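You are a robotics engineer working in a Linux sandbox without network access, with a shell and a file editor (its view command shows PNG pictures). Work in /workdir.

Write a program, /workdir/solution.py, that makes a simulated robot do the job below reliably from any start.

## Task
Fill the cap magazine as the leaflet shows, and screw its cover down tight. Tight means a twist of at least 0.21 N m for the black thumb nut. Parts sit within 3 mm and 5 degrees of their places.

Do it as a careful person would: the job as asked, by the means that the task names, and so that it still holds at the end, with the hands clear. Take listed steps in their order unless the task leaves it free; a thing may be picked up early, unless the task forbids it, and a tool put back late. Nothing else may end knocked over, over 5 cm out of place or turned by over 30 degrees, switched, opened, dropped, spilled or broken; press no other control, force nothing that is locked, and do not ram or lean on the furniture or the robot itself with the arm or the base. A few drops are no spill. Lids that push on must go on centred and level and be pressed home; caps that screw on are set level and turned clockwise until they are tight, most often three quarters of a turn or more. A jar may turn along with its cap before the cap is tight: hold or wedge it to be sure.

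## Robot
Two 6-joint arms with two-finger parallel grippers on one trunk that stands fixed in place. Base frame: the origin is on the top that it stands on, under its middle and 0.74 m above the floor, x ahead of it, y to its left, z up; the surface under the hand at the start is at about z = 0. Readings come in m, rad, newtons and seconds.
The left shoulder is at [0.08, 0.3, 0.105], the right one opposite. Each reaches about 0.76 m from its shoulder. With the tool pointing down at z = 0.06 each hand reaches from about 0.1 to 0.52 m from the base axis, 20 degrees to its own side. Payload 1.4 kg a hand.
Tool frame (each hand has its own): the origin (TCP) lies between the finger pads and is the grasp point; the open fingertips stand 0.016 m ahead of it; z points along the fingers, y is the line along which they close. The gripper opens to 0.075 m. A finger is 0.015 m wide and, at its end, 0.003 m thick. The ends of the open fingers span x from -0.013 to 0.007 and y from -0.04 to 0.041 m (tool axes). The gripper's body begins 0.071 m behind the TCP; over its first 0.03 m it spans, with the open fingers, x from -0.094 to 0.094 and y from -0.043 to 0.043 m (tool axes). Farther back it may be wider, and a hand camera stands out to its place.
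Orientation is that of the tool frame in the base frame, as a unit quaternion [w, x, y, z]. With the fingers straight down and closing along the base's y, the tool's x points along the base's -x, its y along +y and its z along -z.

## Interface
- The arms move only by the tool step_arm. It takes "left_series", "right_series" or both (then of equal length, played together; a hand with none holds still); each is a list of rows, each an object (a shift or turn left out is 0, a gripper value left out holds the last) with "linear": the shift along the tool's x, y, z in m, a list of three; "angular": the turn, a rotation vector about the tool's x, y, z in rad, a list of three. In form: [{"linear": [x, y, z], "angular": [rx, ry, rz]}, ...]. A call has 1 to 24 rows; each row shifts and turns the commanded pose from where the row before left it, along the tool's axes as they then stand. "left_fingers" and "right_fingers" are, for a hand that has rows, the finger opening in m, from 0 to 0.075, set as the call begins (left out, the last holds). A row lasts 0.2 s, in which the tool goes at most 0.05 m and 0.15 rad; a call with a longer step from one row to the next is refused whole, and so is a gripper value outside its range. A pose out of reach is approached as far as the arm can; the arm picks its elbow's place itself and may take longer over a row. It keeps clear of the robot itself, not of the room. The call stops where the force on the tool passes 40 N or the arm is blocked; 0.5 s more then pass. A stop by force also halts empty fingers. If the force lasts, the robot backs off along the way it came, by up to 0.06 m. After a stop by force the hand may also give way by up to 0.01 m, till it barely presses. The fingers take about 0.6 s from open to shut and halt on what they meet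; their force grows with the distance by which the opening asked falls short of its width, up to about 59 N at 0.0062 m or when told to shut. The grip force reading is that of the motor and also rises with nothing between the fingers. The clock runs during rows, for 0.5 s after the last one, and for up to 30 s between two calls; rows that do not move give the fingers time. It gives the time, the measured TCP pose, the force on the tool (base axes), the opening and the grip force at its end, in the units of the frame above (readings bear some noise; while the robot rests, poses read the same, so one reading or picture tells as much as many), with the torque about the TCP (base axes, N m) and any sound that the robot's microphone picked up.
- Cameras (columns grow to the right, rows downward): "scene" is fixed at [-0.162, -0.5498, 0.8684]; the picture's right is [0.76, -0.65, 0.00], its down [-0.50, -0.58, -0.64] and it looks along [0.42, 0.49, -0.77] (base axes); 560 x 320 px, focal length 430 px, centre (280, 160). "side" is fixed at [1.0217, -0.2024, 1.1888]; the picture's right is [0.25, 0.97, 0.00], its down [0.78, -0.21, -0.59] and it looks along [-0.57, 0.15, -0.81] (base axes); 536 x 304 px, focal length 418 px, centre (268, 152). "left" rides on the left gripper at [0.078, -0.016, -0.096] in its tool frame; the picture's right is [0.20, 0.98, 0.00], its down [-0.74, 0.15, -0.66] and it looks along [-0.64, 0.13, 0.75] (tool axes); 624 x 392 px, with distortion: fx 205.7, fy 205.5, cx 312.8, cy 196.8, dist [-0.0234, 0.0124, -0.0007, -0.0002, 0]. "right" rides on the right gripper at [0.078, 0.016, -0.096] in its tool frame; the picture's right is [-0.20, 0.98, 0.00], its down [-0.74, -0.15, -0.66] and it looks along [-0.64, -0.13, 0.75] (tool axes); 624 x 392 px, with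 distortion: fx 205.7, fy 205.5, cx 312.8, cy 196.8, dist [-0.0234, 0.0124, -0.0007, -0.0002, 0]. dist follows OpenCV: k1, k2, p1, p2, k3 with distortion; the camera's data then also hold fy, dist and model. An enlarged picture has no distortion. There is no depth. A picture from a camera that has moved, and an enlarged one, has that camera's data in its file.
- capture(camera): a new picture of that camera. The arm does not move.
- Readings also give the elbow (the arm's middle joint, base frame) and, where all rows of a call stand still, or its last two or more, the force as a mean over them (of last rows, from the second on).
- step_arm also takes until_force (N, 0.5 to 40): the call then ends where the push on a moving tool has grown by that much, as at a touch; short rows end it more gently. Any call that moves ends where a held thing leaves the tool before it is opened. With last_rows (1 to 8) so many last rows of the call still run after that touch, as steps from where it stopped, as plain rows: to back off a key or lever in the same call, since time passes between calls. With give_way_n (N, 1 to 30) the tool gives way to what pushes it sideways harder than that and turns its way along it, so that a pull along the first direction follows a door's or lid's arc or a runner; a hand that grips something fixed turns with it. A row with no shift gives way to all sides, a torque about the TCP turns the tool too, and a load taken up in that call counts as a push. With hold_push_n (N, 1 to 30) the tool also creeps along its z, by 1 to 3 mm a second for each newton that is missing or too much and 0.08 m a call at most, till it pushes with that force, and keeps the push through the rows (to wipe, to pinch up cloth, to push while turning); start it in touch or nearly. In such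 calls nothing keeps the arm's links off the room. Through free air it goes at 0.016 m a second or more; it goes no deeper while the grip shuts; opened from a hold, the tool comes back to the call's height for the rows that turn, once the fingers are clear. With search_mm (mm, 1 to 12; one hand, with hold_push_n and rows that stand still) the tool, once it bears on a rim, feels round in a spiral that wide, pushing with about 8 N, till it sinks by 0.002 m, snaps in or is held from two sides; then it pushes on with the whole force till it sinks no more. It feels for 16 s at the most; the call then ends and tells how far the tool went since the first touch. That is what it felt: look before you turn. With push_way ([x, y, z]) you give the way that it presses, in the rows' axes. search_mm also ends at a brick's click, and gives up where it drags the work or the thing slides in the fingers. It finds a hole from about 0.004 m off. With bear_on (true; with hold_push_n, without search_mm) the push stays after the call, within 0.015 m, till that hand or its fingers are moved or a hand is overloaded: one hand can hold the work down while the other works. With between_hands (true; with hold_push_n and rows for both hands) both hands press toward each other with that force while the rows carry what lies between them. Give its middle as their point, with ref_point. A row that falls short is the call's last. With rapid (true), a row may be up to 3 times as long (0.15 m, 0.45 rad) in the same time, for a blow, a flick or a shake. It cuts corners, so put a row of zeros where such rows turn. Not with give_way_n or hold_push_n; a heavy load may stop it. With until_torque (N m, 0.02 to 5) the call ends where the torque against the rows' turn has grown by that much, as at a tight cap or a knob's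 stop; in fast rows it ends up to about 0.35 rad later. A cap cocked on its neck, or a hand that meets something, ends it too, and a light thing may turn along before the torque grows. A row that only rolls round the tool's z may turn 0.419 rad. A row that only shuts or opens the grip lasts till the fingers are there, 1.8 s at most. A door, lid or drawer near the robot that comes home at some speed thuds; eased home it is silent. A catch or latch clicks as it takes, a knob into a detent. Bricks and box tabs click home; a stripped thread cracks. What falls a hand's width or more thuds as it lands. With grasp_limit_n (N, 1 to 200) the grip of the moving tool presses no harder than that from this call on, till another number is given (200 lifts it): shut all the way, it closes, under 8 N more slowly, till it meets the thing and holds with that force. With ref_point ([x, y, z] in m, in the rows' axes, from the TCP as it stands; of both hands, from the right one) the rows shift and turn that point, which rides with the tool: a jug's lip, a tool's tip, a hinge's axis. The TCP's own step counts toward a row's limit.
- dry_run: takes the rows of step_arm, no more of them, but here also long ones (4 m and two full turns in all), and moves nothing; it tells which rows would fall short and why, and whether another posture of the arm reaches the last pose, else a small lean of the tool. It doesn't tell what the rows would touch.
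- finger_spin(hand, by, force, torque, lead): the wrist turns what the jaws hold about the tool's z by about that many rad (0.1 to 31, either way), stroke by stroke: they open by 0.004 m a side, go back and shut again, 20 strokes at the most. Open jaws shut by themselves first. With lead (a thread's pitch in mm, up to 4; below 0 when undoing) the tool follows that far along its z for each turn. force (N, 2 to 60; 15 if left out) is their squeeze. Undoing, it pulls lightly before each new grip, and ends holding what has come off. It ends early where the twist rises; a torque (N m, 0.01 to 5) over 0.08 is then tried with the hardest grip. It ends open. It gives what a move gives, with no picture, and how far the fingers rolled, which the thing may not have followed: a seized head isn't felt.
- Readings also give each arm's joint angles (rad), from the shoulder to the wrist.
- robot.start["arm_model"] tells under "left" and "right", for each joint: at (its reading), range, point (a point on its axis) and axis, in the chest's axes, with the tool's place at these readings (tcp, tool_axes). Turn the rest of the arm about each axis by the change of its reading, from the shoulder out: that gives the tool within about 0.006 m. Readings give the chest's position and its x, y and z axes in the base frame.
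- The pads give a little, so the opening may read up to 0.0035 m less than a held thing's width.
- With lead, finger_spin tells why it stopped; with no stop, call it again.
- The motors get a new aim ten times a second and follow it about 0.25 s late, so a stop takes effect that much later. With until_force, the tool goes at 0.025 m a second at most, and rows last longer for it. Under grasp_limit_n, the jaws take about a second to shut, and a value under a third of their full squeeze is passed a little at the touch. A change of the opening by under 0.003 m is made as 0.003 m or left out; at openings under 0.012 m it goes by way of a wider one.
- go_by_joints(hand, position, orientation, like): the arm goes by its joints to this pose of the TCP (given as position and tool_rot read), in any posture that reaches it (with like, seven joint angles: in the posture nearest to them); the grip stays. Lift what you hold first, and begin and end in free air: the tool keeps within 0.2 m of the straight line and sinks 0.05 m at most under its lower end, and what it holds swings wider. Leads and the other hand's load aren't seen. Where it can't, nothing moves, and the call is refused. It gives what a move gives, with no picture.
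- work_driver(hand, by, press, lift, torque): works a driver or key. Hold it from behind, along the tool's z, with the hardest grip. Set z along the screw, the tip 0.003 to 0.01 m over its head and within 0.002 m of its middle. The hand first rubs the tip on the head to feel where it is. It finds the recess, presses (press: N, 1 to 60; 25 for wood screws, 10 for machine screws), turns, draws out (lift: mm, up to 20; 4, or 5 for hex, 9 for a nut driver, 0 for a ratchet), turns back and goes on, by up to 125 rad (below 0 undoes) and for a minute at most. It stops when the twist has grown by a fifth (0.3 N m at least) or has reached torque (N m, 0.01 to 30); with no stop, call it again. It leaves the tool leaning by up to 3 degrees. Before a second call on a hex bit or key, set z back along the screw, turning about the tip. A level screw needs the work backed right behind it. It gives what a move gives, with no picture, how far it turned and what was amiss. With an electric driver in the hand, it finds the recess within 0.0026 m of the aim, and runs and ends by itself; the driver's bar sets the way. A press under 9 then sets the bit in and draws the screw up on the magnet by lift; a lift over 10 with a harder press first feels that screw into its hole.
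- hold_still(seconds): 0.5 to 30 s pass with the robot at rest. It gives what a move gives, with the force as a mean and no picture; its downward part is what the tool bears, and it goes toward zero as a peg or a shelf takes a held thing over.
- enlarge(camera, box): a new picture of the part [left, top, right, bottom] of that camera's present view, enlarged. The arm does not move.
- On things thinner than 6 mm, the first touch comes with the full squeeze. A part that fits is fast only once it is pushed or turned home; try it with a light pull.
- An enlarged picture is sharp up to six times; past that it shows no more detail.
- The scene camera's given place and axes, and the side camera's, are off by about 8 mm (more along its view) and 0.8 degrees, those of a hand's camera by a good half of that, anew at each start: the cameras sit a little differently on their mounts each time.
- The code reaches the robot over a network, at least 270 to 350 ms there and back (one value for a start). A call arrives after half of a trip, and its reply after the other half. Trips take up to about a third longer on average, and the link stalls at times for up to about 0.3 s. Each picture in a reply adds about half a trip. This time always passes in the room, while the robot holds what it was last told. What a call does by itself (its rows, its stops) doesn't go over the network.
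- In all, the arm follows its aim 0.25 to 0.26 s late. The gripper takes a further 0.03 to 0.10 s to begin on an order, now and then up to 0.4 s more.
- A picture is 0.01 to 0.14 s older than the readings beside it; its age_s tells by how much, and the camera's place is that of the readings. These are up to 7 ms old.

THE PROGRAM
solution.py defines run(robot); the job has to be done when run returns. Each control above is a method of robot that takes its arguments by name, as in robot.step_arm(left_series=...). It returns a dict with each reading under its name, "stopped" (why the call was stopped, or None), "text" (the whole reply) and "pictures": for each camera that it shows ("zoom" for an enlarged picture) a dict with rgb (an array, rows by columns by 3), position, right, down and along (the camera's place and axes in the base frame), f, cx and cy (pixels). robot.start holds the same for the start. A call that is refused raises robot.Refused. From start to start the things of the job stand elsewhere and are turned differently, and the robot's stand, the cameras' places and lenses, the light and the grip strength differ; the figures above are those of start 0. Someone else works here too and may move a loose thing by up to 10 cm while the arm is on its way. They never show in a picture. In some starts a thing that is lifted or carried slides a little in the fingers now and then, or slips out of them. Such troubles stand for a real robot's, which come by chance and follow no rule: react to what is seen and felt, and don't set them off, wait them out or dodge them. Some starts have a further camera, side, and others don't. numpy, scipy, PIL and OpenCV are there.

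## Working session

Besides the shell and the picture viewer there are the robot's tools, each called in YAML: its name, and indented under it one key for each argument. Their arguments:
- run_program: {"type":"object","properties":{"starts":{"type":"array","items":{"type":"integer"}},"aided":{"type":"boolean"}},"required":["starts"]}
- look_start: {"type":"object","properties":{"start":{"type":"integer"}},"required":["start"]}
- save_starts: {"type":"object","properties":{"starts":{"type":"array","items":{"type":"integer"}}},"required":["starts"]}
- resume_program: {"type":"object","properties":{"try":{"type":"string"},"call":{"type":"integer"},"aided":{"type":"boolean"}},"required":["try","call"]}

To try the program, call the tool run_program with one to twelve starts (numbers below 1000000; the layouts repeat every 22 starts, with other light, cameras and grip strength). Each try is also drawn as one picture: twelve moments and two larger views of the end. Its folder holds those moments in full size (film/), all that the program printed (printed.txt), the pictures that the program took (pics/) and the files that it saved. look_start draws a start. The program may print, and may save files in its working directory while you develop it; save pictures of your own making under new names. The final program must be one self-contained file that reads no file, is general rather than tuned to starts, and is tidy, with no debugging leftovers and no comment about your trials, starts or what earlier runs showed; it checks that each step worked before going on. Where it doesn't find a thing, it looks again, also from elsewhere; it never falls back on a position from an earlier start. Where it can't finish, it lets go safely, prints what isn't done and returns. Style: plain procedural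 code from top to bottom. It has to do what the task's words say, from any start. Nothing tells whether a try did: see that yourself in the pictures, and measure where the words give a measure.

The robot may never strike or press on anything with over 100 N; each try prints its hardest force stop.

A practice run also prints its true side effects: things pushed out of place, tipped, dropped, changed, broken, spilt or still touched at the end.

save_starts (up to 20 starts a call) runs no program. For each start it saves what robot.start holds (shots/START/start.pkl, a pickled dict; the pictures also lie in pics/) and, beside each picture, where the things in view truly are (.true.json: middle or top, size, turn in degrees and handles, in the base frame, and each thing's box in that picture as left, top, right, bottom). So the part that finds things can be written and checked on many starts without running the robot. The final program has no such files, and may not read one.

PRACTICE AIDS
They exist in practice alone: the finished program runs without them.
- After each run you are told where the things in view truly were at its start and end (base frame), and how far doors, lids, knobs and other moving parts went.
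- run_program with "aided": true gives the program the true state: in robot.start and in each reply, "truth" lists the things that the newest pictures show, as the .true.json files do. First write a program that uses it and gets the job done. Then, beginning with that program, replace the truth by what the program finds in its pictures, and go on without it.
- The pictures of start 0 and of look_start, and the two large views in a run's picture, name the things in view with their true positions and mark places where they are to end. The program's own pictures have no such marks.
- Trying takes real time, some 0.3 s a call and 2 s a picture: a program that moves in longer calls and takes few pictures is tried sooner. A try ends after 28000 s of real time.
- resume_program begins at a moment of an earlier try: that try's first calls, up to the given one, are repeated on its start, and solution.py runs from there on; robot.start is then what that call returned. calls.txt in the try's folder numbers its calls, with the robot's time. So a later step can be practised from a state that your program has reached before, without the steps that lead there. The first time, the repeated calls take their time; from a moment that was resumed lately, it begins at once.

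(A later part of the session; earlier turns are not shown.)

```bash
cd /workdir && cat src/70_look.py src/75_survey.py src/85_nuts.py
```

```text
# ---------------------------------------------------------------- looking

FINGER_HULL = np.array([(7, 3.5, 16), (7, -0.5, 16), (-7, -0.5, 15), (-7, 3.5, 15), (7, 8, -12), (7, -0.5, -12),
                        (-30, -0.5, -12), (-30, 4, -12), (7, 28, -55), (7, -0.5, -70), (7, 20, -72), (-75, -0.5, -62)]) * 1e-3
RAIL_HULL = np.array(list(product((-0.094, 0.012), (-0.046, 0.046), (-0.1, -0.064))))
COMPASS = unit(np.array([v for v in product((-1.0, 0, 1), repeat=3) if any(v)]))


def blank(pic, points):
    """Mark the part of the picture that a convex body hides."""
    outline = cv2.convexHull(np.round(project(pic, points)[0]).astype(np.int32))
    cv2.fillConvexPoly(pic['free'], outline, 0)
    cv2.polylines(pic['free'], [outline], True, 0, 3)


def blank_hand(pic, tool, opening):
    pic['free'] = np.pad(np.ones(np.subtract(pic['rgb'].shape[:2], 6), np.float32), 3)
    blank(pic, carry(tool, RAIL_HULL))
    for s, part in product((1, -1), (FINGER_HULL[:8], FINGER_HULL[4:])):
        blank(pic, carry(tool, (part + (0, opening / 2, 0)) * (1, s, 1)))


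def picture(job, arm, box=None):
    """A picture by the hand's camera, with the camera's calibrated pose and the hand blanked out."""
    reply = job.robot.capture(camera=arm.hand) if box is None else job.robot.enlarge(camera=arm.hand, box=box)
    pic = dict(next(iter(reply['pictures'].values())), hand=arm.hand)
    given = frame(Rotation.from_matrix(np.c_[pic['right'], pic['down'], pic['along']]).as_matrix(), pic['position'])
    pic['q'] = joints_for(arm.hand, given @ inv(camera_mount(arm.hand)))
    pic['pose'] = true_camera(arm.hand, pic['q'], arm.error)
    blank_hand(pic, pic['pose'] @ inv(camera_mount(arm.hand, arm.error[6:12])), arm.opening)
    return pic


def close_up(job, arm, centre, radius):
    """An enlarged picture of a ball in space, or None if it lies outside the camera's view."""
    pixels, depth = project(dict(arm.lens, pose=true_camera(arm.hand, arm.q, arm.error)), centre + radius * COMPASS)
    size = arm.lens['rgb'].shape[1::-1]
    low, high = np.clip(pixels.min(0), 0, size), np.clip(pixels.max(0), 0, size)
    if depth.max() < 0.03 or np.any(high - low < 12):
        return None
    half = np.maximum((high - low) / 2, 32)
    middle = np.clip((low + high) / 2, half, size - half)
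    return picture(job, arm, [int(v) for v in (*(middle - half), *(middle + half))])


def sight_fingers(job, arm):
    """Find the camera's place on the hand from the outline of the empty fingers."""
    pic = picture(job, arm, [200, 110, 440, 260])
    pic['pose'] = camera_mount(arm.hand, arm.error[6:12])
    pic['free'] = np.pad(np.ones(np.subtract(pic['rgb'].shape[:2], 6), np.float32), 3)
    model = finger_model(arm.opening)
    pose, information, share = fit(pic, model, slide(pic, model, [np.eye(4)], 0.01), [0.004] * 3 + [0.008] * 3, centre=np.eye(4))
    if share > 0.6:
        add_sighting(job, pic, None, pose, information)
        adjust(job)


def middle_of(kind, pose):
    return carry(pose, [(0, 0, HEIGHT[kind] / 2)])[0]


def of_kind(job, kind, loose=None):
    return [thing for thing in job.things if thing.kind == kind and loose in (None, thing.loose)]


def model_of(job, kind, pose):
    """The magazine looks different as its drums go on, and a pocket hides the foot of a cap."""
    if kind == 'magazine':
        return np.vstack([moved(FILLED_SEAT if of_kind(job, drum, False) else BARE_SEAT, y=y) for drum, y in SPINDLE_Y.items()])
    pocketed = kind in CAPS and abs(pose[2, 3] - (DECK + DRUM_TOP - POCKET_DEPTH)) < 0.003
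    return MODELS[kind][MODELS[kind][:, 2] > POCKET_DEPTH] if pocketed else MODELS[kind]


def best_fit(pic, model, starts, spread, centre=None):
    return max((fit(pic, model, start, spread, centre=centre) for start in starts), key=lambda result: result[2])


def match(pic, model, guess, reach, turns):
    """Search a picture, within reach of a guess, for a thing that stands upright, and fit its model."""
    ray = unit(guess[:3, 3] - pic['pose'][:3, 3])
    depths = np.arange(-int(reach / 0.006), int(reach / 0.006) + 1) * 0.006
    turned = slide(pic, model, [guess @ upright(0, 0, 0, a) for a in turns], reach)
    starts = [guess, turned] + ([slide(pic, model, [shifted(turned, ray * d) for d in depths], reach)] if len(depths) > 1 else [])
    return best_fit(pic, model, starts, [0.02, 0.02, reach / 2, 3 * reach, 3 * reach, 0.2 if len(turns) > 1 else 0.03])


def inspect(job, arm, kind, guess, reach, turns=(0.0,), focus=None):
    """Look closely for a thing within reach of a guess. Returns the picture, the pose and its information, or None."""
    centre, radius = focus or (middle_of(kind, guess), 1.1 * max(RADIUS[kind], 0.013))
    pic = close_up(job, arm, centre, radius + reach)
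    if pic is None:
        return None
    if arm.load is not None:
        blank_thing(pic, arm.load.kind, tool_pose(arm) @ arm.load.pose)
    for other in job.things:
        on_it = norm(other.pose[:2, 3] - guess[:2, 3]) < RADIUS[kind] and other.holder is not None
        if on_it and kind not in SMALL and other.kind != kind:
            blank_thing(pic, other.kind, other.pose)
    pose, information, share = match(pic, model_of(job, kind, guess), guess, reach, turns)
    return (pic, pose, information) if share >= LEAST_SHARE[kind] else None


def take_in(job, arm, thing, pic, pose, information):
    """Refine a thing's place and the calibration by a sighting. Returns the thing's pose as seen from here."""
    if thing.kind in OBLONG:
        pose = pose @ upright(0, 0, 0, np.pi * round((heading(thing.pose) - heading(pose)) / np.pi))
    add_sighting(job, pic, thing, pose, information)
    adjust(job)
    thing.spin = heading(pose)
    for part in job.things:
        if part.holder is thing:
            part.pose = spun(thing) @ part.seat
    seen = true_camera(arm.hand, pic['q'], arm.error) @ inv(pic['pose']) @ pose
    level = thing.pose @ upright(0, 0, 0, 0 if thing.kind in OBLONG else heading(seen) - heading(thing.pose))
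    play = play_of(pic, pose)
    return nudged(level, play @ np.linalg.solve(play + scatter_of(information), gap(level, seen)))


def spun(thing):
    return thing.pose if thing.kind in OBLONG else thing.pose @ upright(0, 0, 0, thing.spin - heading(thing.pose))


def blank_thing(pic, kind, pose):
    """The clear cover hides things only with its handle."""
    points = hull(kind, pose)
    blank(pic, points[32:] if kind == 'cover' else points)


def sight_load(job, arm):
    """Find how the load sits in the fingers. Returns False if it isn't there as it was taken."""
    load = arm.load
    pic = close_up(job, arm, middle_of(load.kind, tool_pose(arm) @ load.pose), 1.1 * max(RADIUS[load.kind], 0.013) + 0.004)
    pic['pose'] = camera_mount(arm.hand, arm.error[6:12])
    model, spread = MODELS[load.kind], [0.001, 0.0005, 0.0015, 0.015, 0.05, 0.02 if load.kind == 'cover' else 0.1]
    pose, _, share = best_fit(pic, model, [load.pose, slide(pic, model, [load.pose], 0.006)], spread, load.pose)
    if share > LEAST_SHARE[load.kind] - 0.15:
        load.pose = pose
    return share > LEAST_SHARE[load.kind] - 0.15
# ---------------------------------------------------------------- finding the things

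# Viewpoints: swing toward the arm's own side, distance from its base, height, roll and outward tilt.
FIRST_VIEWS = [(0.6, 0.25, 0.16, -0.6, 0.0), (0.0, 0.24, 0.16, 0.5, 0.1), (-0.2, 0.3, 0.15, -0.6, 0.0),
               (-0.6, 0.25, 0.16, -0.4, 0.0), (-1.0, 0.25, 0.16, 0.7, 0.1)]
ALL_VIEWS = [(-1.3, 0.2, 0.16, 0, 0), (-0.6, 0.17, 0.16, 0, 0), (0.05, 0.17, 0.16, 0, 0), (0.7, 0.17, 0.16, 0, 0),
             (1.3, 0.17, 0.16, 0, 0), (1.0, 0.37, 0.15, 0, 0.15), (0.5, 0.37, 0.15, 0, 0.15), (0.05, 0.37, 0.15, 0, 0.15),
             (-0.4, 0.37, 0.15, 0, 0.15), (-0.85, 0.37, 0.15, 0, 0.15)]
FINGER_LOOKS = [0.07, 0.05, 0.035, 0.02, 0.03]
CELL = 0.002
MAP_X, MAP_Y = np.arange(-0.1, 0.76, CELL), np.arange(-0.95, 0.95, CELL)
# How each kind shows from above: a blob's colour, height and radius, the ring that differs from it, the least contrast.
BLOBS = {'blue': ('blue', 0.02, 0.044, (0.058, 0.07), 0.5), 'green': ('green', 0.02, 0.044, (0.058, 0.07), 0.5),
         'cover': ('dark', 0.02, 0.008, (0.044, 0.052), 0.75), 'nut': ('dark', 0.013, 0.011, (0.023, 0.03), 0.55),
         'dome': ('copper', 0.013, 0.007, (0.016, 0.022), 0.35), 'flat': ('grey', 0.022, 0.005, (0.013, 0.019), 0.3)}
TURNS = {'blue': np.arange(-5, 5) * np.pi / 25, 'green': np.arange(-5, 5) * np.pi / 25,
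         'cover': np.arange(-7, 8) * 0.05, 'magazine': np.arange(-5, 6) * 0.04}
NEEDED = {'magazine': 1, 'blue': 1, 'green': 1, 'dome': 5, 'flat': 5, 'cover': 1, 'nut': 2}


def viewpoint(arm, view):
    swing, radius, height, roll, tilt = view
    s = SIDE[arm.hand]
    base = upright(*shoulder(arm.hand)[:2], 0, swing * s)
    return joints_for(arm.hand, base @ frame(about(1, -tilt) @ about(2, roll * s) @ DOWN, (radius, 0, height)))


def map_pixels(points):
    return (points[..., 1::-1] - (MAP_Y[0], MAP_X[0])) / CELL


def from_above(pic, image, z):
    """An image laid onto the map at a height, and where on the map it is seen steeply enough."""
    points = np.dstack([*np.meshgrid(MAP_X, MAP_Y, indexing='ij'), np.full((len(MAP_X), len(MAP_Y)), z)])
    pixels, depth = project(pic, points)
    eye = pic['pose'][:3, 3]
    steep = norm(points[..., :2] - eye[:2], axis=2) < 2.2 * (eye[2] - z)
    return sample(image, pixels), steep & (depth > 0.02) & (sample(pic['free'], pixels) > 0.99)


def colours(job, pic):
    """Masks of the colours that matter, judged against the colour of the wooden top."""
    rgb = cv2.GaussianBlur(pic['rgb'].astype(np.float32), (0, 0), 0.6) + 8
    light = rgb.mean(2)
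    red, yellow = np.log(rgb[..., 0] / rgb[..., 1]), np.log(rgb[..., 1] / rgb[..., 2])
    woody = (red > 0.12) & (red < 0.6) & (yellow > 0.12)
    if woody.mean() > 0.05:
        job.wood = [np.median(channel[woody]) for channel in (light, red, yellow)]
    wood_light, wood_red, wood_yellow = job.wood
    warmth = (red + yellow) / (wood_red + wood_yellow)
    masks = {'wood': (warmth > 0.4) & (red > 0.3 * wood_red) & (light > 0.4 * wood_light),
             'blue': (red + yellow < -0.35) & (yellow < -0.15), 'green': (red < -0.25) & (yellow > 0),
             'dark': (light < 0.62 * wood_light) & (np.abs(warmth) < 0.6), 'copper': red > wood_red + 0.17,
             'grey': np.clip(2.2 - 2.6 * np.abs(warmth), 0, 1), 'white': (light > wood_light) & (np.abs(warmth) < 0.45)}
    return {name: mask.astype(np.float32) for name, mask in masks.items()}


def ring_mean(image, inner, outer):
    steps = np.arange(-int(outer / CELL), int(outer / CELL) + 1) * CELL
    radius = np.hypot(*np.meshgrid(steps, steps))
    kernel = ((radius >= inner) & (radius <= outer)).astype(np.float32)
    return cv2.filter2D(image.astype(np.float32), -1, kernel / kernel.sum())


def blobs(job, pic, masks, kind):
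    """Places of the isolated blobs that may be things of a kind, the clearest first."""
    colour, z, radius, around, least = BLOBS[kind]
    mask, seen = from_above(pic, masks[colour], z)
    seen &= (MAP_Y > job.edges[0]) & (MAP_Y < job.edges[1])
    ring_seen = ring_mean(seen, *around)
    score = ring_mean(mask * seen, 0, radius) - ring_mean(mask * seen, *around) / np.maximum(ring_seen, 0.01)
    score = cv2.GaussianBlur(score * (ring_seen > 0.6), (0, 0), 0.8)
    places = []
    while score.max() > least and len(places) < 12:
        i, j = np.unravel_index(score.argmax(), score.shape)
        places.append(np.array([MAP_X[i], MAP_Y[j]]))
        cv2.circle(score, (int(j), int(i)), int(around[0] / CELL), 0, -1)
    return places


def on_ring(pic, mask, place, radius):
    points = ring(radius, 0.02, place)[:, :3]
    return sample(mask, project(pic, points)[0]) * in_view(pic, points)


def dropped_to(pose, eye, height):
    """A pose slid along the line of sight to a height."""
    return shifted(pose, (pose[:3, 3] - eye) * (height - pose[2, 3]) / (pose[2, 3] - eye[2]))


def colour_fits(job, pic, kind, pose):
    body = carry(pose, np.vstack([ring(0.6 * RADIUS[kind], share * HEIGHT[kind], n=12)[:, :3] for share in (0.4, 0.55, 0.7)]))
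    return sample(colours(job, pic)[BLOBS[kind][0]], project(pic, body)[0]).mean()


def known_near(job, kind, place):
    gate = 0.07 if NEEDED[kind] == 1 else 0.02
    return next((t for t in of_kind(job, kind) if norm(t.pose[:2, 3] - place[:2]) < gate), None)


def confirm(job, arm, kind, guess):
    """Check a suspected thing in an enlarged picture, and add it or refine the known one."""
    place, thing = guess[:3, 3], known_near(job, kind, guess[:3, 3])
    if thing is not None and sum(s.thing is thing and s.hand == arm.hand for s in job.sightings) > (1 if kind in SMALL else 3):
        return
    if thing is None and kind != 'magazine' and room_distance(job, place[None] + 0.015 * UP, clutter=False)[0] < 0.003:
        return
    if thing is None and sum(k == kind and norm(p - place) < 0.015 for k, p in job.dismissed) > 1:
        return
    found = inspect(job, arm, kind, guess, 0.012, TURNS.get(kind, (0.0,)))
    if found is None or (kind in SMALL and colour_fits(job, found[0], kind, found[1]) < 0.35):
        job.dismissed.append((kind, place))
        return
    pose = dropped_to(found[1], found[0]['pose'][:3, 3], place[2])
    thing = known_near(job, kind, pose[:3, 3])
    if thing is None:
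        thing = new_thing(kind, pose)
        job.things.append(thing)
    take_in(job, arm, thing, *found)


def suspects(job, pic, kinds):
    """Kinds and rough poses, at the height of their blobs, of the things that a picture suggests."""
    masks = colours(job, pic)
    places = {kind: blobs(job, pic, masks, kind) for kind in kinds if kind in BLOBS}
    for blue, green in product(places.get('blue', []), places.get('green', [])):
        middle = (blue + green) / 2
        if 'magazine' in kinds and abs(norm(blue - green) - 0.124) < 0.025 and on_ring(pic, masks['wood'], middle, 0.035).mean() < 0.2:
            yield 'magazine', upright(*middle, 0.02, np.arctan2(*(blue - green) * (-1, 1)))
    for kind, found in places.items():
        for place in found:
            bar = np.fft.fft(on_ring(pic, masks['dark'], place, 0.022))[-2] / 48
            on_wood = on_ring(pic, masks['wood'], place, RADIUS[kind] + 0.014).mean() > (0.55 if kind in SMALL else 0.4)
            if abs(bar) > 0.12 if kind == 'cover' else on_wood:
                yield kind, upright(*place, BLOBS[kind][1], np.angle(bar) / 2)


def scan(job, arm, kinds):
    """Take an overview picture from here and confirm the things of these kinds that it suggests."""
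    pic = picture(job, arm)
    job.overviews.append(pic)
    for kind, blob in suspects(job, pic, kinds):
        camera = true_camera(arm.hand, pic['q'], arm.error)
        blob = dropped_to(camera @ inv(pic['pose']) @ blob, camera[:3, 3], DECK if kind == 'magazine' else blob[2, 3])
        confirm(job, arm, kind, upright(*blob[:2, 3], DECK * (kind == 'magazine'), heading(blob)))


def chart(job):
    """Lay all overview pictures onto the map, and find where the table ends. Returns what is seen, wood and white."""
    counts = np.zeros((3, len(MAP_X), len(MAP_Y)), np.float32)
    for pic in job.overviews:
        arm = next(a for a in job.arms if a.hand == pic['hand'])
        pic = dict(pic, pose=true_camera(arm.hand, pic['q'], arm.error), free=pic['free'].copy())
        for thing in job.things:
            if thing.loose and project(pic, thing.pose[:3, 3])[1] > RADIUS[thing.kind]:
                blank(pic, hull(thing.kind, thing.pose, 0.003))
        masks = colours(job, pic)
        laid, seen = from_above(pic, np.dstack([masks['wood'], masks['white']]), 0)
        counts += np.array([seen, laid[..., 0] * seen, laid[..., 1] * seen])
    seen, wood, white = counts[0] > 0, *(counts[1:] / np.maximum(counts[0], 1))
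    top = cv2.blur((np.sum(wood[MAP_X < 0.6], 0) / (np.sum(seen[MAP_X < 0.6], 0) + 15))[None], (9, 1))[0] > 0.2
    job.edges = [np.max(MAP_Y[~top & (MAP_Y < -0.36)], initial=MAP_Y[0]), np.min(MAP_Y[~top & (MAP_Y > 0.36)], initial=MAP_Y[-1])]
    return seen, wood, white


def chart_obstacles(job):
    """Find the leaflet's foot as a long border from wood to white, and take all else that is no wood as low clutter."""
    seen, wood, white = chart(job)
    across, along = np.meshgrid(np.arange(-40, 41) * CELL, np.arange(-115, 116) * CELL, indexing='ij')
    best, foot = 0.3, None
    for yaw in np.arange(-0.3, 0.3, 0.02):
        x, y = np.cos(yaw) * across + np.sin(yaw) * along, np.cos(yaw) * along - np.sin(yaw) * across
        kernel = np.clip(x / CELL, -1, 1) * (np.abs(x) < 0.012) * (np.abs(y) < 0.21)
        score = cv2.filter2D(white - wood, -1, kernel / np.abs(kernel).sum())
        i, j = np.unravel_index(score.argmax(), score.shape)
        if score[i, j] > best:
            best, foot = score[i, j], upright(MAP_X[i], MAP_Y[j], 0, yaw)
    if foot is not None:
        job.things = [t for t in job.things if t.kind != 'leaflet'] + [new_thing('leaflet', foot)]
    clutter = cv2.morphologyEx((seen & (wood < 0.3)).astype(np.uint8), cv2.MORPH_OPEN, np.ones((3, 3)))
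    job.clutter = cv2.distanceTransform(1 - clutter, cv2.DIST_L2, 5) * CELL


def park(job, arm):
    """Swing the arm out of the other's way, as far as there is room."""
    for swing in (1.2, 0.8, 0.5, 0.25, 0.0):
        goal = viewpoint(arm, (swing, 0.19, 0.16, 0, 0))
        if stretch(arm.q, goal) < 0.03 or (clearance(job, arm, goal)[0] > 0.02 and travel(job, arm, goal)):
            return


def make_way(job, arm):
    park(job, without(job.arms, arm)[0])


def look_from(job, arm, view, kinds):
    goal = viewpoint(arm, view)
    openings = FINGER_LOOKS[sum(s.thing is None and s.hand == arm.hand for s in job.sightings):]
    make_way(job, arm)
    if clearance(job, arm, goal)[0] > 0.015 and travel(job, arm, goal, [*openings, 0.0][0]):
        if openings:
            sight_fingers(job, arm)
        scan(job, arm, kinds)


def varied_views(job, amount):
    return ALL_VIEWS + amount * job.random.uniform(-1, 1, (len(ALL_VIEWS), 5)) * (0.1, 0.02, 0, 0.5, 0.05)


def lacking(job, kind):
    return len(of_kind(job, kind)) < NEEDED[kind]


def survey(job):
    """Find everything; while something is lacking, look again from other places."""
    for arm, view in product(job.arms, FIRST_VIEWS):
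        look_from(job, arm, view, ('magazine', 'blue', 'green', 'cover'))
    chart_obstacles(job)
    for attempt in range(3):
        job.dismissed = []
        for arm, view in product(job.arms, varied_views(job, attempt)):
            look_from(job, arm, view, NEEDED)
        chart_obstacles(job)
        if not any(lacking(job, kind) for kind in NEEDED):
            return


def find_again(job, kind, place):
    """Look for a lost thing, first around the place where it was and then all over the table."""
    arms = sorted(job.arms, key=lambda arm: norm(place - shoulder(arm.hand)))
    x, y, _ = place - shoulder(arms[0].hand)
    swing, radius = np.arctan2(y, x) * SIDE[arms[0].hand], np.hypot(x, y)
    near = [(arms[0], (swing + aside, np.clip(radius - back, 0.17, 0.37), 0.15, roll, 0.15 * (radius > 0.4)))
            for aside, back, roll in ((0, 0.08, 0.4), (0.2, 0.02, -0.6), (-0.2, 0.12, 0))]
    for arm, view in near + [look for amount in (0, 2) for look in product(arms, varied_views(job, amount))]:
        if not lacking(job, kind):
            return
        job.dismissed = []
        look_from(job, arm, view, [kind])
# ---------------------------------------------------------------- screwing

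LEAD = 0.00125 / (2 * np.pi)
TWIST_WANTED, TWIST_ENOUGH = 0.33, 0.24


def stroke(job, arm, nut, grip):
    """The clockwise turns of a nut, a row apart, through which the arm can take it with one grip."""
    yaws = -np.arange(47) * 2 * np.pi / 47
    able = comfort(job, arm, spins(nut, yaws) @ grip, 0.012, GRIPS['nut'][1] + TAKING, []) > 0
    runs = [np.argmin(np.roll(able, -k)) for k in range(47)]
    return yaws[np.argmax(runs)] + yaws[max(max(runs) - 25, 0) // 2:][:min(max(runs), 25)]


def helix(nut, yaws):
    return shifted(spins(nut, yaws), np.outer(LEAD * (yaws - yaws[0]), UP))


def follow(job, arm, tools, **options):
    """Move as along the tool poses, the first of which stands for the present one."""
    path = tool_at(arm.hand, readings_for(arm, tools))
    offset = gap(path[0], arm.aim)
    return send(job, arm, [nudged(M, offset) for M in path[1:]], **options)


def twist(job, arm):
    return job.reply[arm.hand + '_wrist_torque'][2]


def catch_thread(job, arm, goal):
    """Press the nut onto its stud and turn it. Returns whether it then withstands a light pull."""
    grip = inv(arm.load.pose)
    yaws = stroke(job, arm, goal, grip)
    settle(job, arm, shifted(spins(goal, yaws[0]), (ENTRY['nut'] + 0.004) * UP) @ grip)
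    shift_to(job, arm, shifted(spins(goal, yaws[0]), (ENTRY['nut'] - 0.0045) * UP) @ grip)
    follow(job, arm, helix(shifted(goal, ENTRY['nut'] * UP), yaws) @ grip, until_torque=0.3)
    aim, height = arm.aim, tool_pose(arm)[2, 3]
    send(job, arm, line(aim, shifted(aim, 0.016 * UP), 0.005))
    caught = tool_pose(arm)[2, 3] < height + 0.004
    if caught:
        send(job, arm, line(arm.aim, shifted(aim, 0.004 * UP)))
    return caught


def regrip(job, arm, nut, grip, yaws):
    """Open the fingers, turn back to the start of the stroke and grip again."""
    set_fingers(job, arm, GRIPS['nut'][1] + 0.014)
    tools = spins(nut, yaws) @ grip
    back = tools[np.argmin(norm(gap(tool_pose(arm), tools), axis=1))::-1]
    follow(job, arm, back)
    settle(job, arm, tools[0])
    set_fingers(job, arm, 0.0)


def wind_up(job, arm, nut, grip, start, idle):
    """Turn the seated nut on slowly. Returns the most twist that it bore, beyond that of idle turning."""
    most = 0.0
    for k in range(10):
        follow(job, arm, spins(nut, start - 0.045 * (k + np.array([0, 0.33, 0.67, 1, 1, 1]))) @ grip)
        most = max(most, twist(job, arm) - idle)
        if most > TWIST_WANTED:
            break
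    follow(job, arm, spins(nut, start - 0.045 * (k + np.array([1, 0.5, 0]))) @ grip)
    return most


def screw_down(job, arm, goal):
    """Turn a nut that has caught its thread, stroke by stroke. Returns whether it got tight."""
    grips = [grip_of('nut', tilt) for tilt in TILTS[:3]]
    grip = max(grips, key=lambda g: len(stroke(job, arm, goal, g)) + 30 * lean(g))
    yaws = stroke(job, arm, goal, grip)
    height, idle, seated = ENTRY['nut'] - 0.0016, [], False
    for _ in range(30):
        nut = shifted(goal, max(height, 0) * UP)
        regrip(job, arm, nut, grip, yaws)
        if seated and wind_up(job, arm, nut, grip, yaws[0], np.median(idle or [0.1])) > TWIST_ENOUGH:
            return True
        if seated:
            regrip(job, arm, nut, grip, yaws)
        seated = not follow(job, arm, helix(nut, yaws) @ grip, until_torque=0.3)
        if not seated:
            idle.append(twist(job, arm))
            seated = idle[-1] > np.median(idle) + 0.12
        height -= LEAD * (yaws[0] - yaws[-1])
    return False
```

```bash
cd /workdir && cat src/20_models.py src/30_fit.py src/40_calibrate.py; cat solution.py | tail -60; cat dev/full.py | head -20; ls dev
```

```text
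# ---------------------------------------------------------------- edge models of the things
# A model is an array of edge points: place, tangent, the normals of the two faces that meet there, and
# whether the edge shows as a crease (1) or only where it forms the outline (0).

def ring(radius, z, centre=(0, 0), n=48, faces=((0, 1), (0, 1)), crease=1):
    angle = np.arange(n) * 2 * np.pi / n
    out = np.c_[np.cos(angle), np.sin(angle), np.zeros(n)]
    normals = [out * sideways + UP * upward for sideways, upward in faces]
    return np.c_[out * radius + (*centre, z), np.cross(UP, out), normals[0], normals[1], np.full(n, crease)]


def revolved(profile, creases, n=64, pitch=0.0011):
    """A convex body of revolution from (radius, height) pairs that run from the foot upward."""
    profile = np.array(profile, float)
    steps = np.diff(profile, axis=0)
    normals = [(0, -1)] + [tuple(unit(np.array([dz, -dr]))) for dr, dz in steps] + [(0, 1)]
    parts = [ring(r, z, n=n, faces=normals[k:k + 2], crease=int(k in creases)) for k, (r, z) in enumerate(profile)]
    for (r, z), (dr, dz), normal in zip(profile, steps, normals[1:]):
        count = int(np.hypot(dr, dz) / pitch)
        for share in (np.arange(count) + 0.5) / max(count, 1):
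            side = ring(r + share * dr, z + share * dz, n=n, faces=(normal, normal), crease=0)
            side[:, 3:6] = unit(unit(side[:, :3] * (1, 1, 0)) * dr + UP * dz)
            side[:, 6:9] = side[:, 6:9] @ about(2, np.pi / n)
            side[:, 9:12] = side[:, 9:12] @ about(2, -np.pi / n)
            parts.append(side)
    return np.vstack(parts)


def segment(a, b, pitch, faces=(UP, UP), crease=1):
    a, b = np.array(a, float), np.array(b, float)
    n = max(2, int(np.linalg.norm(b - a) / pitch))
    places = a + np.outer((np.arange(n) + 0.5) / n, b - a)
    return np.c_[places, np.tile(np.r_[unit(b - a), faces[0], faces[1], crease], (n, 1))]


def block(centre, half, pitch, rounding=0.0):
    """The outline edges of a box whose edges are rounded."""
    parts = []
    for along in range(3):
        i, j = (along + 1) % 3, (along + 2) % 3
        for a, b in product((1, -1), repeat=2):
            first, second, run = np.eye(3)[i] * a, np.eye(3)[j] * b, np.eye(3)[along] * (half[along] - rounding)
            core = centre + first * (half[i] - rounding) + second * (half[j] - rounding)
            facets = [first * np.cos(t) + second * np.sin(t) for t in np.linspace(0, np.pi / 2, 5)]
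            for one, two in zip(facets, facets[1:]):
                middle = core + rounding * unit(one + two)
                parts.append(segment(middle - run, middle + run, pitch, (one, two), 0))
    return np.vstack(parts)


def rectangle(half_x, half_y, z, pitch, trim):
    return np.vstack([segment((s * half_x, trim - half_y, z), (s * half_x, half_y - trim, z), pitch) for s in (1, -1)]
                     + [segment((trim - half_x, s * half_y, z), (half_x - trim, s * half_y, z), pitch) for s in (1, -1)])


def moved(model, x=0.0, y=0.0, z=0.0):
    return model + np.r_[x, y, z, np.zeros(10)]


def finger_model(opening):
    tip, kink, root = np.array([(6.1, 2.85, 15.3), (6.4, 7.6, -12.3), (6.6, 19.0, -40.0)]) * 1e-3
    front, heel, back = np.array([(5.85, 0.1, 15.2), (-6.0, 0.0, 14.0), (-33.9, 0.95, -18.0)]) * 1e-3
    outer, inner = [(1, 0, -1)] * 2, [(0, -1, 0)] * 2
    finger = moved(np.vstack([segment(tip, kink, 0.002, outer), segment(kink, root, 0.002, outer),
                              segment(tip, front, 0.0007, outer), segment(front, heel, 0.0015, inner),
                              segment(heel, back, 0.003, inner)]), y=opening / 2)
    return np.vstack([finger, finger * np.r_[(1, -1, 1) * 4, 1]])


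DECK = 0.0305
SPINDLE_Y = {'blue': 0.062, 'green': -0.062}
HUB_TOP, STUD_TOP, DRUM_TOP, POCKET_DEPTH, PLATE = 0.030, 0.0413, 0.0137, 0.009, 0.004
POCKETS = 0.034 * about(2, np.arange(5) * 2 * np.pi / 5)[:, :, 0]
LEAFLET_SLOPE = 0.5

SPINDLE = revolved([(0.007, 0), (0.007, 0.029), (0.006, HUB_TOP)], (0, 1, 2), 24, 0.003)
STUD = revolved([(0.0039, HUB_TOP), (0.0039, 0.0404), (0.003, STUD_TOP)], (2,), 16, 0.002)
DRUM = np.vstack([revolved([(0.048, 0), (0.048, DRUM_TOP)], (0, 1), 80, 0.003),
                  revolved([(0.012, DRUM_TOP), (0.012, HUB_TOP)], (1,), 32, 0.003), ring(0.0073, HUB_TOP, n=16)]
                 + [ring(0.0093, DRUM_TOP, pocket[:2], 24) for pocket in POCKETS])
BARE_SEAT = np.vstack([ring(0.05, 0, n=90), SPINDLE, STUD])
FILLED_SEAT = np.vstack([ring(0.05, 0, n=90, faces=((0, -1), (1, 0))), ring(0.048, DRUM_TOP, n=90), ring(0.007, HUB_TOP, n=16), STUD])
ARC = np.linspace(0, 1.48, 10)
MODELS = {
    'blue': DRUM,
    'green': DRUM,
    'dome': revolved([(0.00802, 0.0006), *zip(0.00802 * np.cos(ARC), 0.0145 + 0.0084 * np.sin(ARC))], (0,)),
    'flat': revolved([(0.008, 0.0006), (0.008, 0.01936), (0.00579, 0.0225)], (0, 1, 2), 48),
    'nut': np.vstack([revolved([(0.01463, 0.0061), (0.01453, 0.015)], (0, 1)), ring(0.00438, 0.015, n=24)]),
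    'cover': np.vstack([rectangle(0.052, 0.115, PLATE, 0.004, 0.008),
                        block(np.array([0, 0, 0.014]), np.array([0.029, 0.0075, 0.012]), 0.002, 0.0015)]
                       + [ring(0.0044, PLATE, (0, y), 20) for y in SPINDLE_Y.values()]),
}
RADIUS = {'magazine': 0.115, 'blue': 0.048, 'green': 0.048, 'dome': 0.008, 'flat': 0.008, 'nut': 0.015, 'cover': 0.12}
HEIGHT = {'magazine': 0.04, 'blue': 0.03, 'green': 0.03, 'dome': 0.023, 'flat': 0.023, 'nut': 0.015, 'cover': 0.026}
LEAST_SHARE = {'magazine': 0.68, 'blue': 0.55, 'green': 0.55, 'dome': 0.55, 'flat': 0.58, 'nut': 0.52, 'cover': 0.55}
OBLONG, CAPS, SMALL = ('magazine', 'cover'), ('dome', 'flat'), ('dome', 'flat', 'nut')
# ---------------------------------------------------------------- pictures and model fitting

def project(pic, points):
    """Pixels and depths of base-frame points in a picture."""
    C = pic['pose']
    Y = (np.asarray(points, float) - C[:3, 3]) @ C[:3, :3]
    depth = Y[..., 2]
    x, y = (np.clip(Y[..., k] / np.maximum(depth, 1e-4), -4, 4) for k in (0, 1))
    if 'dist' in pic:
        k1, k2, p1, p2, _ = pic['dist']
        r = x * x + y * y
        gain = 1 + k1 * r + k2 * r * r
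        x, y = x * gain + 2 * p1 * x * y + p2 * (r + 2 * x * x), y * gain + p1 * (r + 2 * y * y) + 2 * p2 * x * y
    return np.stack([pic['f'] * x + pic['cx'] - 0.5, pic.get('fy', pic['f']) * y + pic['cy'] - 0.5], -1), depth


def sample(image, pixels):
    pixels = np.asarray(pixels, np.float32)
    flat = pixels.reshape(len(pixels), -1, 2)
    values = cv2.remap(image, flat[..., 0], flat[..., 1], cv2.INTER_LINEAR)
    return values.reshape(pixels.shape[:-1] + image.shape[2:])


def in_view(pic, points):
    """Which points lie in the picture and are not hidden by the hand."""
    pixels, depth = project(pic, points)
    return (sample(pic['free'], pixels) > 0.99) & (depth > 0.02)


def showing(pic, model, pose):
    """Places, pixels and picture normals of the model's edges that show at this pose."""
    eye = carry(inv(pose), [pic['pose'][:3, 3]])[0]
    first, second = (np.sum(model[:, k:k + 3] * (eye - model[:, :3]), 1) > 0 for k in (6, 9))
    edges = model[(first != second) | (first & (model[:, 12] > 0))]
    if len(edges):
        edges = edges[in_view(pic, carry(pose, edges[:, :3]))]
    pixels = project(pic, carry(pose, edges[:, :3]))[0]
    along = unit(project(pic, carry(pose, edges[:, :3] + 1e-4 * edges[:, 3:6]))[0] - pixels)
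    return edges[:, :3], pixels, along[:, ::-1] * (1, -1)


def edge_image(pic):
    """Brightness and two colour differences; colour counts more, as grain and shadows have little of it."""
    if 'edges' not in pic:
        mix = np.array([[0.33, 0.33, 0.33], [1.0, -1.0, 0.0], [0.0, 1.0, -1.0]], np.float32)
        pic['edges'] = cv2.GaussianBlur(pic['rgb'].astype(np.float32) @ mix.T, (0, 0), 0.8)
    return pic['edges']


def nearest_edges(pic, pixels, normals, reach):
    """For each pixel the offset along its normal to the best edge within reach, and that edge's strength."""
    step = 0.5
    offsets = np.arange(-reach - 1.5, reach + 1.51, step)
    line = pixels[:, None] + offsets[:, None] * normals[:, None]
    tangents = normals[:, None, ::-1] * (1, -1)
    profile = sum(sample(edge_image(pic), line + k * tangents) for k in (-1.5, 0, 1.5)) / 3
    slope = np.linalg.norm(profile[:, 4:] - profile[:, :-4], axis=2) / (profile[..., 0].mean(1, keepdims=True) + 40)
    middle, offsets = slope[:, 1:-1], offsets[3:-3]
    peaks = middle * ((middle >= slope[:, :-2]) & (middle > slope[:, 2:]))
    best = np.argmax(np.minimum(peaks, 0.2 + 0.1 * peaks) * np.exp(-0.7 * (offsets / reach) ** 2), 1)
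    rows = np.arange(len(best))
    before, top, after = (slope[rows, best + k] for k in range(3))
    fine = np.clip(0.5 * (before - after) / np.minimum(before - 2 * top + after, -1e-6), -0.5, 0.5)
    return offsets[best] + step * fine, peaks[rows, best]


def slide(pic, model, poses, reach):
    """The best of the poses after sliding each across the view, by up to reach metres, onto strong edges."""
    scale = pic['f'] / max(project(pic, poses[0][:3, 3])[1], 0.03)
    coarse = max(1.0, reach * scale / 22)
    n = int(reach * scale / coarse) + 1
    small = cv2.resize(edge_image(pic), None, fx=1 / coarse, fy=1 / coarse, interpolation=cv2.INTER_AREA)
    level = cv2.blur(small[..., 0], (5, 5)) + 40
    across, down = (cv2.Sobel(small, -1, k, 1 - k) for k in (1, 0))
    xx, xy, yy = ((a * b) @ np.ones(3, np.float32) / (4 * level) ** 2 for a, b in ((across, across), (across, down), (down, down)))
    steep = [np.sqrt(np.clip(c * c * xx + 2 * c * s * xy + s * s * yy, 0, 0.05)) for c, s in ring(1, 0, n=16)[:8, :2].tolist()]
    maps = [np.pad(steep[k] - 0.6 * steep[k - 4], n + 1) for k in range(8)]
    best, found = -1.0, poses[0]
    for pose in poses:
        _, pixels, normals = showing(pic, model, pose)
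        score = np.zeros((2 * n + 1, 2 * n + 1), np.float32)
        bins = np.round(np.arctan2(normals[:, 1], normals[:, 0]) * 8 / np.pi).astype(int) % 8
        cells = np.clip(np.round((pixels + 0.5) / coarse + 0.5).astype(int), 0, small.shape[1::-1])
        for (u, v), k in zip(cells.tolist(), bins.tolist()):
            score += maps[k][v:v + 2 * n + 1, u:u + 2 * n + 1]
        score /= len(bins) + 10
        if score.max() > best:
            v, u = np.unravel_index(score.argmax(), score.shape)
            best, found = score.max(), shifted(pose, pic['pose'][:3, :2] @ (u - n, v - n) * coarse / scale)
    return found


def fit(pic, model, pose, spread, centre=None):
    """Fit a model's pose to a picture's edges. spread gives how far, per axis, the pose may be off centre.

    Returns the pose, the information matrix of the edges alone and the share of edge points that match.
    """
    centre = pose if centre is None else centre
    prior = np.diag(1 / np.square(spread))
    information, share = np.zeros((6, 6)), 0.0
    for reach in (8, 6, 4, 3, 2, 2):
        places, pixels, normals = showing(pic, model, pose)
        if len(places) < 20:
            return pose, information, 0.0
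        offsets, strength = nearest_edges(pic, pixels, normals, reach)
        targets = pixels + offsets[:, None] * normals
        trust = np.clip((strength - 0.025) / 0.08, 0, 1) * min(1.0, 60 / len(places))
        for width in (max(0.7, reach * 0.7), max(0.6, reach * 0.35), max(0.5, reach * 0.2)):
            points = carry(pose, places)
            now = project(pic, points)[0]
            miss = np.sum((targets - now) * normals, 1)
            slope = np.stack([np.sum((project(pic, points + 1e-5 * axis)[0] - now) * normals, 1) / 1e-5
                              for axis in np.eye(3)], 1)
            J = np.c_[slope, np.cross(points - pose[:3, 3], slope)]
            weight = trust / (1 + (miss / width) ** 2) ** 2 / width ** 2
            information = J.T @ (J * weight[:, None])
            pose = nudged(pose, np.linalg.solve(information + prior, J.T @ (weight * miss) + prior @ gap(pose, centre)))
        share = np.mean((np.abs(miss) < 1.2) & (strength > 0.04))
    return pose, information, share
# ---------------------------------------------------------------- calibration
# An arm's error holds six joint offsets, the shift and turn of its camera, the sag of four joints per N m, and the
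# shift and tilt of its base. It is estimated together with the places of the things from all sightings so far.

ERROR_MEAN = np.r_[np.zeros(12), 0.001, 0.002, 0.005, 0.01, np.zeros(5)]
ERROR_SPREAD = np.r_[[0.04] * 6, [0.004] * 3, [0.005] * 3, 0.002, 0.002, 0.004, 0.006, [0.007] * 3, 0.005, 0.005]
STANDING = np.array([1.0, 1.0, 2e-4, 1e-4, 1e-4, 10.0])


def base_error(hand, error):
    return frame(turn([*error[19:21], 0]), shoulder(hand) + error[16:19]) @ frame(p=-shoulder(hand))


def joint_error(hand, q, error):
    return error[:6] + weight_torques(hand, q) * np.r_[0, error[12:16], 0]


def true_links(hand, q, error):
    base = base_error(hand, error)
    return [base @ link for link in links(hand, q + joint_error(hand, q, error))]


def true_camera(hand, q, error):
    return true_links(hand, q, error)[-1] @ camera_mount(hand, error[6:12])


def tool_pose(arm):
    return true_links(arm.hand, arm.q, arm.error)[-1]


def readings_for(arm, M):
    """The joint readings at which the tool truly lies at M."""
    q = joints_for(arm.hand, inv(base_error(arm.hand, arm.error)) @ M)
    return q - joint_error(arm.hand, q - arm.error[:6], arm.error)


def new_thing(kind, pose):
    """A thing that stands upright at a pose; spin is the way that a round thing was last seen to be turned."""
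    place = upright(*pose[:3, 3], heading(pose) if kind in (*OBLONG, 'leaflet') else 0)
    return SimpleNamespace(kind=kind, pose=place, centre=place, spin=heading(pose), loose=kind not in ('magazine', 'leaflet'),
                           holder=None, seat=None)


def play_of(pic, pose):
    """Covariance of a sighting that the play in the arm's joints accounts for."""
    lever = np.eye(6)
    lever[:3, 3:] = np.cross(np.eye(3), pose[:3, 3] - pic['pose'][:3, 3]).T
    swing = 0.0017 * np.r_[np.cross(UP, pose[:3, 3] - shoulder(pic['hand'])), UP]
    return lever @ np.diag(np.square([0.0004] * 3 + [0.002] * 3)) @ lever.T + np.outer(swing, swing)


def scatter_of(information):
    return inv(information + np.diag([100.0] * 3 + [0.01] * 3))


def add_sighting(job, pic, thing, pose, information):
    """Keep where a thing lay relative to the camera; a thing of None stands for the hand's own fingers."""
    play = np.diag(np.square([0.0002] * 3 + [0.002] * 3)) if thing is None else play_of(pic, pose)
    if thing is not None and thing.kind not in OBLONG:
        pose, play = pose @ upright(0, 0, 0, -heading(pose)), play + np.diag([0, 0, 0, 0, 0, 1])
    weight = np.linalg.cholesky(inv(scatter_of(information) + play)).T
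    job.sightings.append(SimpleNamespace(hand=pic['hand'], q=pic['q'], thing=thing, weight=weight,
                                         seen=inv(pic['pose']) @ pose))


def misses(hand, sightings, error):
    on_hand = np.array([s.thing is None for s in sightings])[:, None, None]
    cameras = np.where(on_hand, camera_mount(hand, error[6:12]), true_camera(hand, np.array([s.q for s in sightings]), error))
    places = np.array([np.eye(4) if s.thing is None else s.thing.pose for s in sightings])
    return gap(places, cameras @ np.array([s.seen for s in sightings]))


def adjust(job, tolerances=(1000, 100, 15)):
    """Robust least squares over both arms' errors and the places of all things that were sighted."""
    things = list({id(s.thing): s.thing for s in job.sightings if s.thing is not None}.values())
    n = len(ERROR_MEAN)
    column = {id(thing): 2 * n + 6 * k for k, thing in enumerate(things)}
    prior = 1 / np.square(np.concatenate([ERROR_SPREAD] * 2 + [STANDING] * len(things)))
    for tolerance in tolerances:
        H = np.diag(prior)
        b = prior * np.concatenate([ERROR_MEAN - arm.error for arm in job.arms] + [gap(t.pose, t.centre) for t in things])
        for k, arm in enumerate(job.arms):
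            own = [s for s in job.sightings if s.hand == arm.hand]
            if not own:
                continue
            miss = misses(arm.hand, own, arm.error)
            slopes = np.stack([(misses(arm.hand, own, arm.error + 1e-6 * d) - miss) / 1e-6 for d in np.eye(n)], 2)
            for s, off, slope in zip(own, miss, slopes):
                index = np.arange(k * n, k * n + n)
                if s.thing is not None:
                    index, slope = np.r_[index, column[id(s.thing)] + np.arange(6)], np.c_[slope, -np.eye(6)]
                A, r = s.weight @ slope, s.weight @ off
                trust = 1 / (1 + r @ r / tolerance)
                H[np.ix_(index, index)] += trust * A.T @ A
                b[index] -= trust * A.T @ r
        step = np.linalg.solve(H, b)
        for k, arm in enumerate(job.arms):
            arm.error = arm.error + step[k * n:k * n + n]
        for thing in things:
            thing.pose = nudged(thing.pose, step[column[id(thing)]:][:6])
            thing.centre = upright(*thing.pose[:2, 3], thing.centre[2, 3], heading(thing.pose))
import sys;sys.path.insert(0,'/workdir/dev')
from wrap import *
def run(robot):
    job=new_job(Proxy(robot));arm=job.arms[0];out=[]
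    rng=np.random.default_rng(0)
    for k in range(260):
        r=rng.uniform(.08,.24);sw=rng.uniform(-1.4,1.4);tilt=rng.choice(np.radians([0,8,-8,16,-16,23,-23]));yaw=rng.uniform(-1.7,1.7);z=rng.uniform(.025,.07)
        M=upright(*shoulder('left')[:2],0,sw)@upright(r,0,z,yaw)@frame(about(1,-tilt)@DOWN);q=joints_for('left',M)
        if not np.all((q>LOW)&(q<HIGH)): continue
        poses=np.array([arm.aim,*tool_at('left',np.linspace(arm.q,q,7)[1:])])
        rows=[{'linear':s[:3].tolist(),'angular':s[3:].tolist()} for s in gap(np.eye(4),inv(poses[:-1])@poses[1:])]
        try: t=robot.dry_run(left_series=rows)['text']
        except robot.Refused as e: t='REFUSED '+str(e)
        out.append((q,M,t))
    pickle.dump(out,open('dry.pkl','wb'))
import sys;sys.path.insert(0,'/workdir/dev')
import wrap;wrap.trace(moves=False)
from wrap import *
def run(robot):
  guarded(main.run,Proxy(robot))
__pycache__
bot.py
build.py
ed.py
errm.py
fake.py
fake2.py
full.py
kin.py
main.py
mont.py
res.py
sfm.py
show.py
stats.py
sum.sh
vis.py
wrap.py
```

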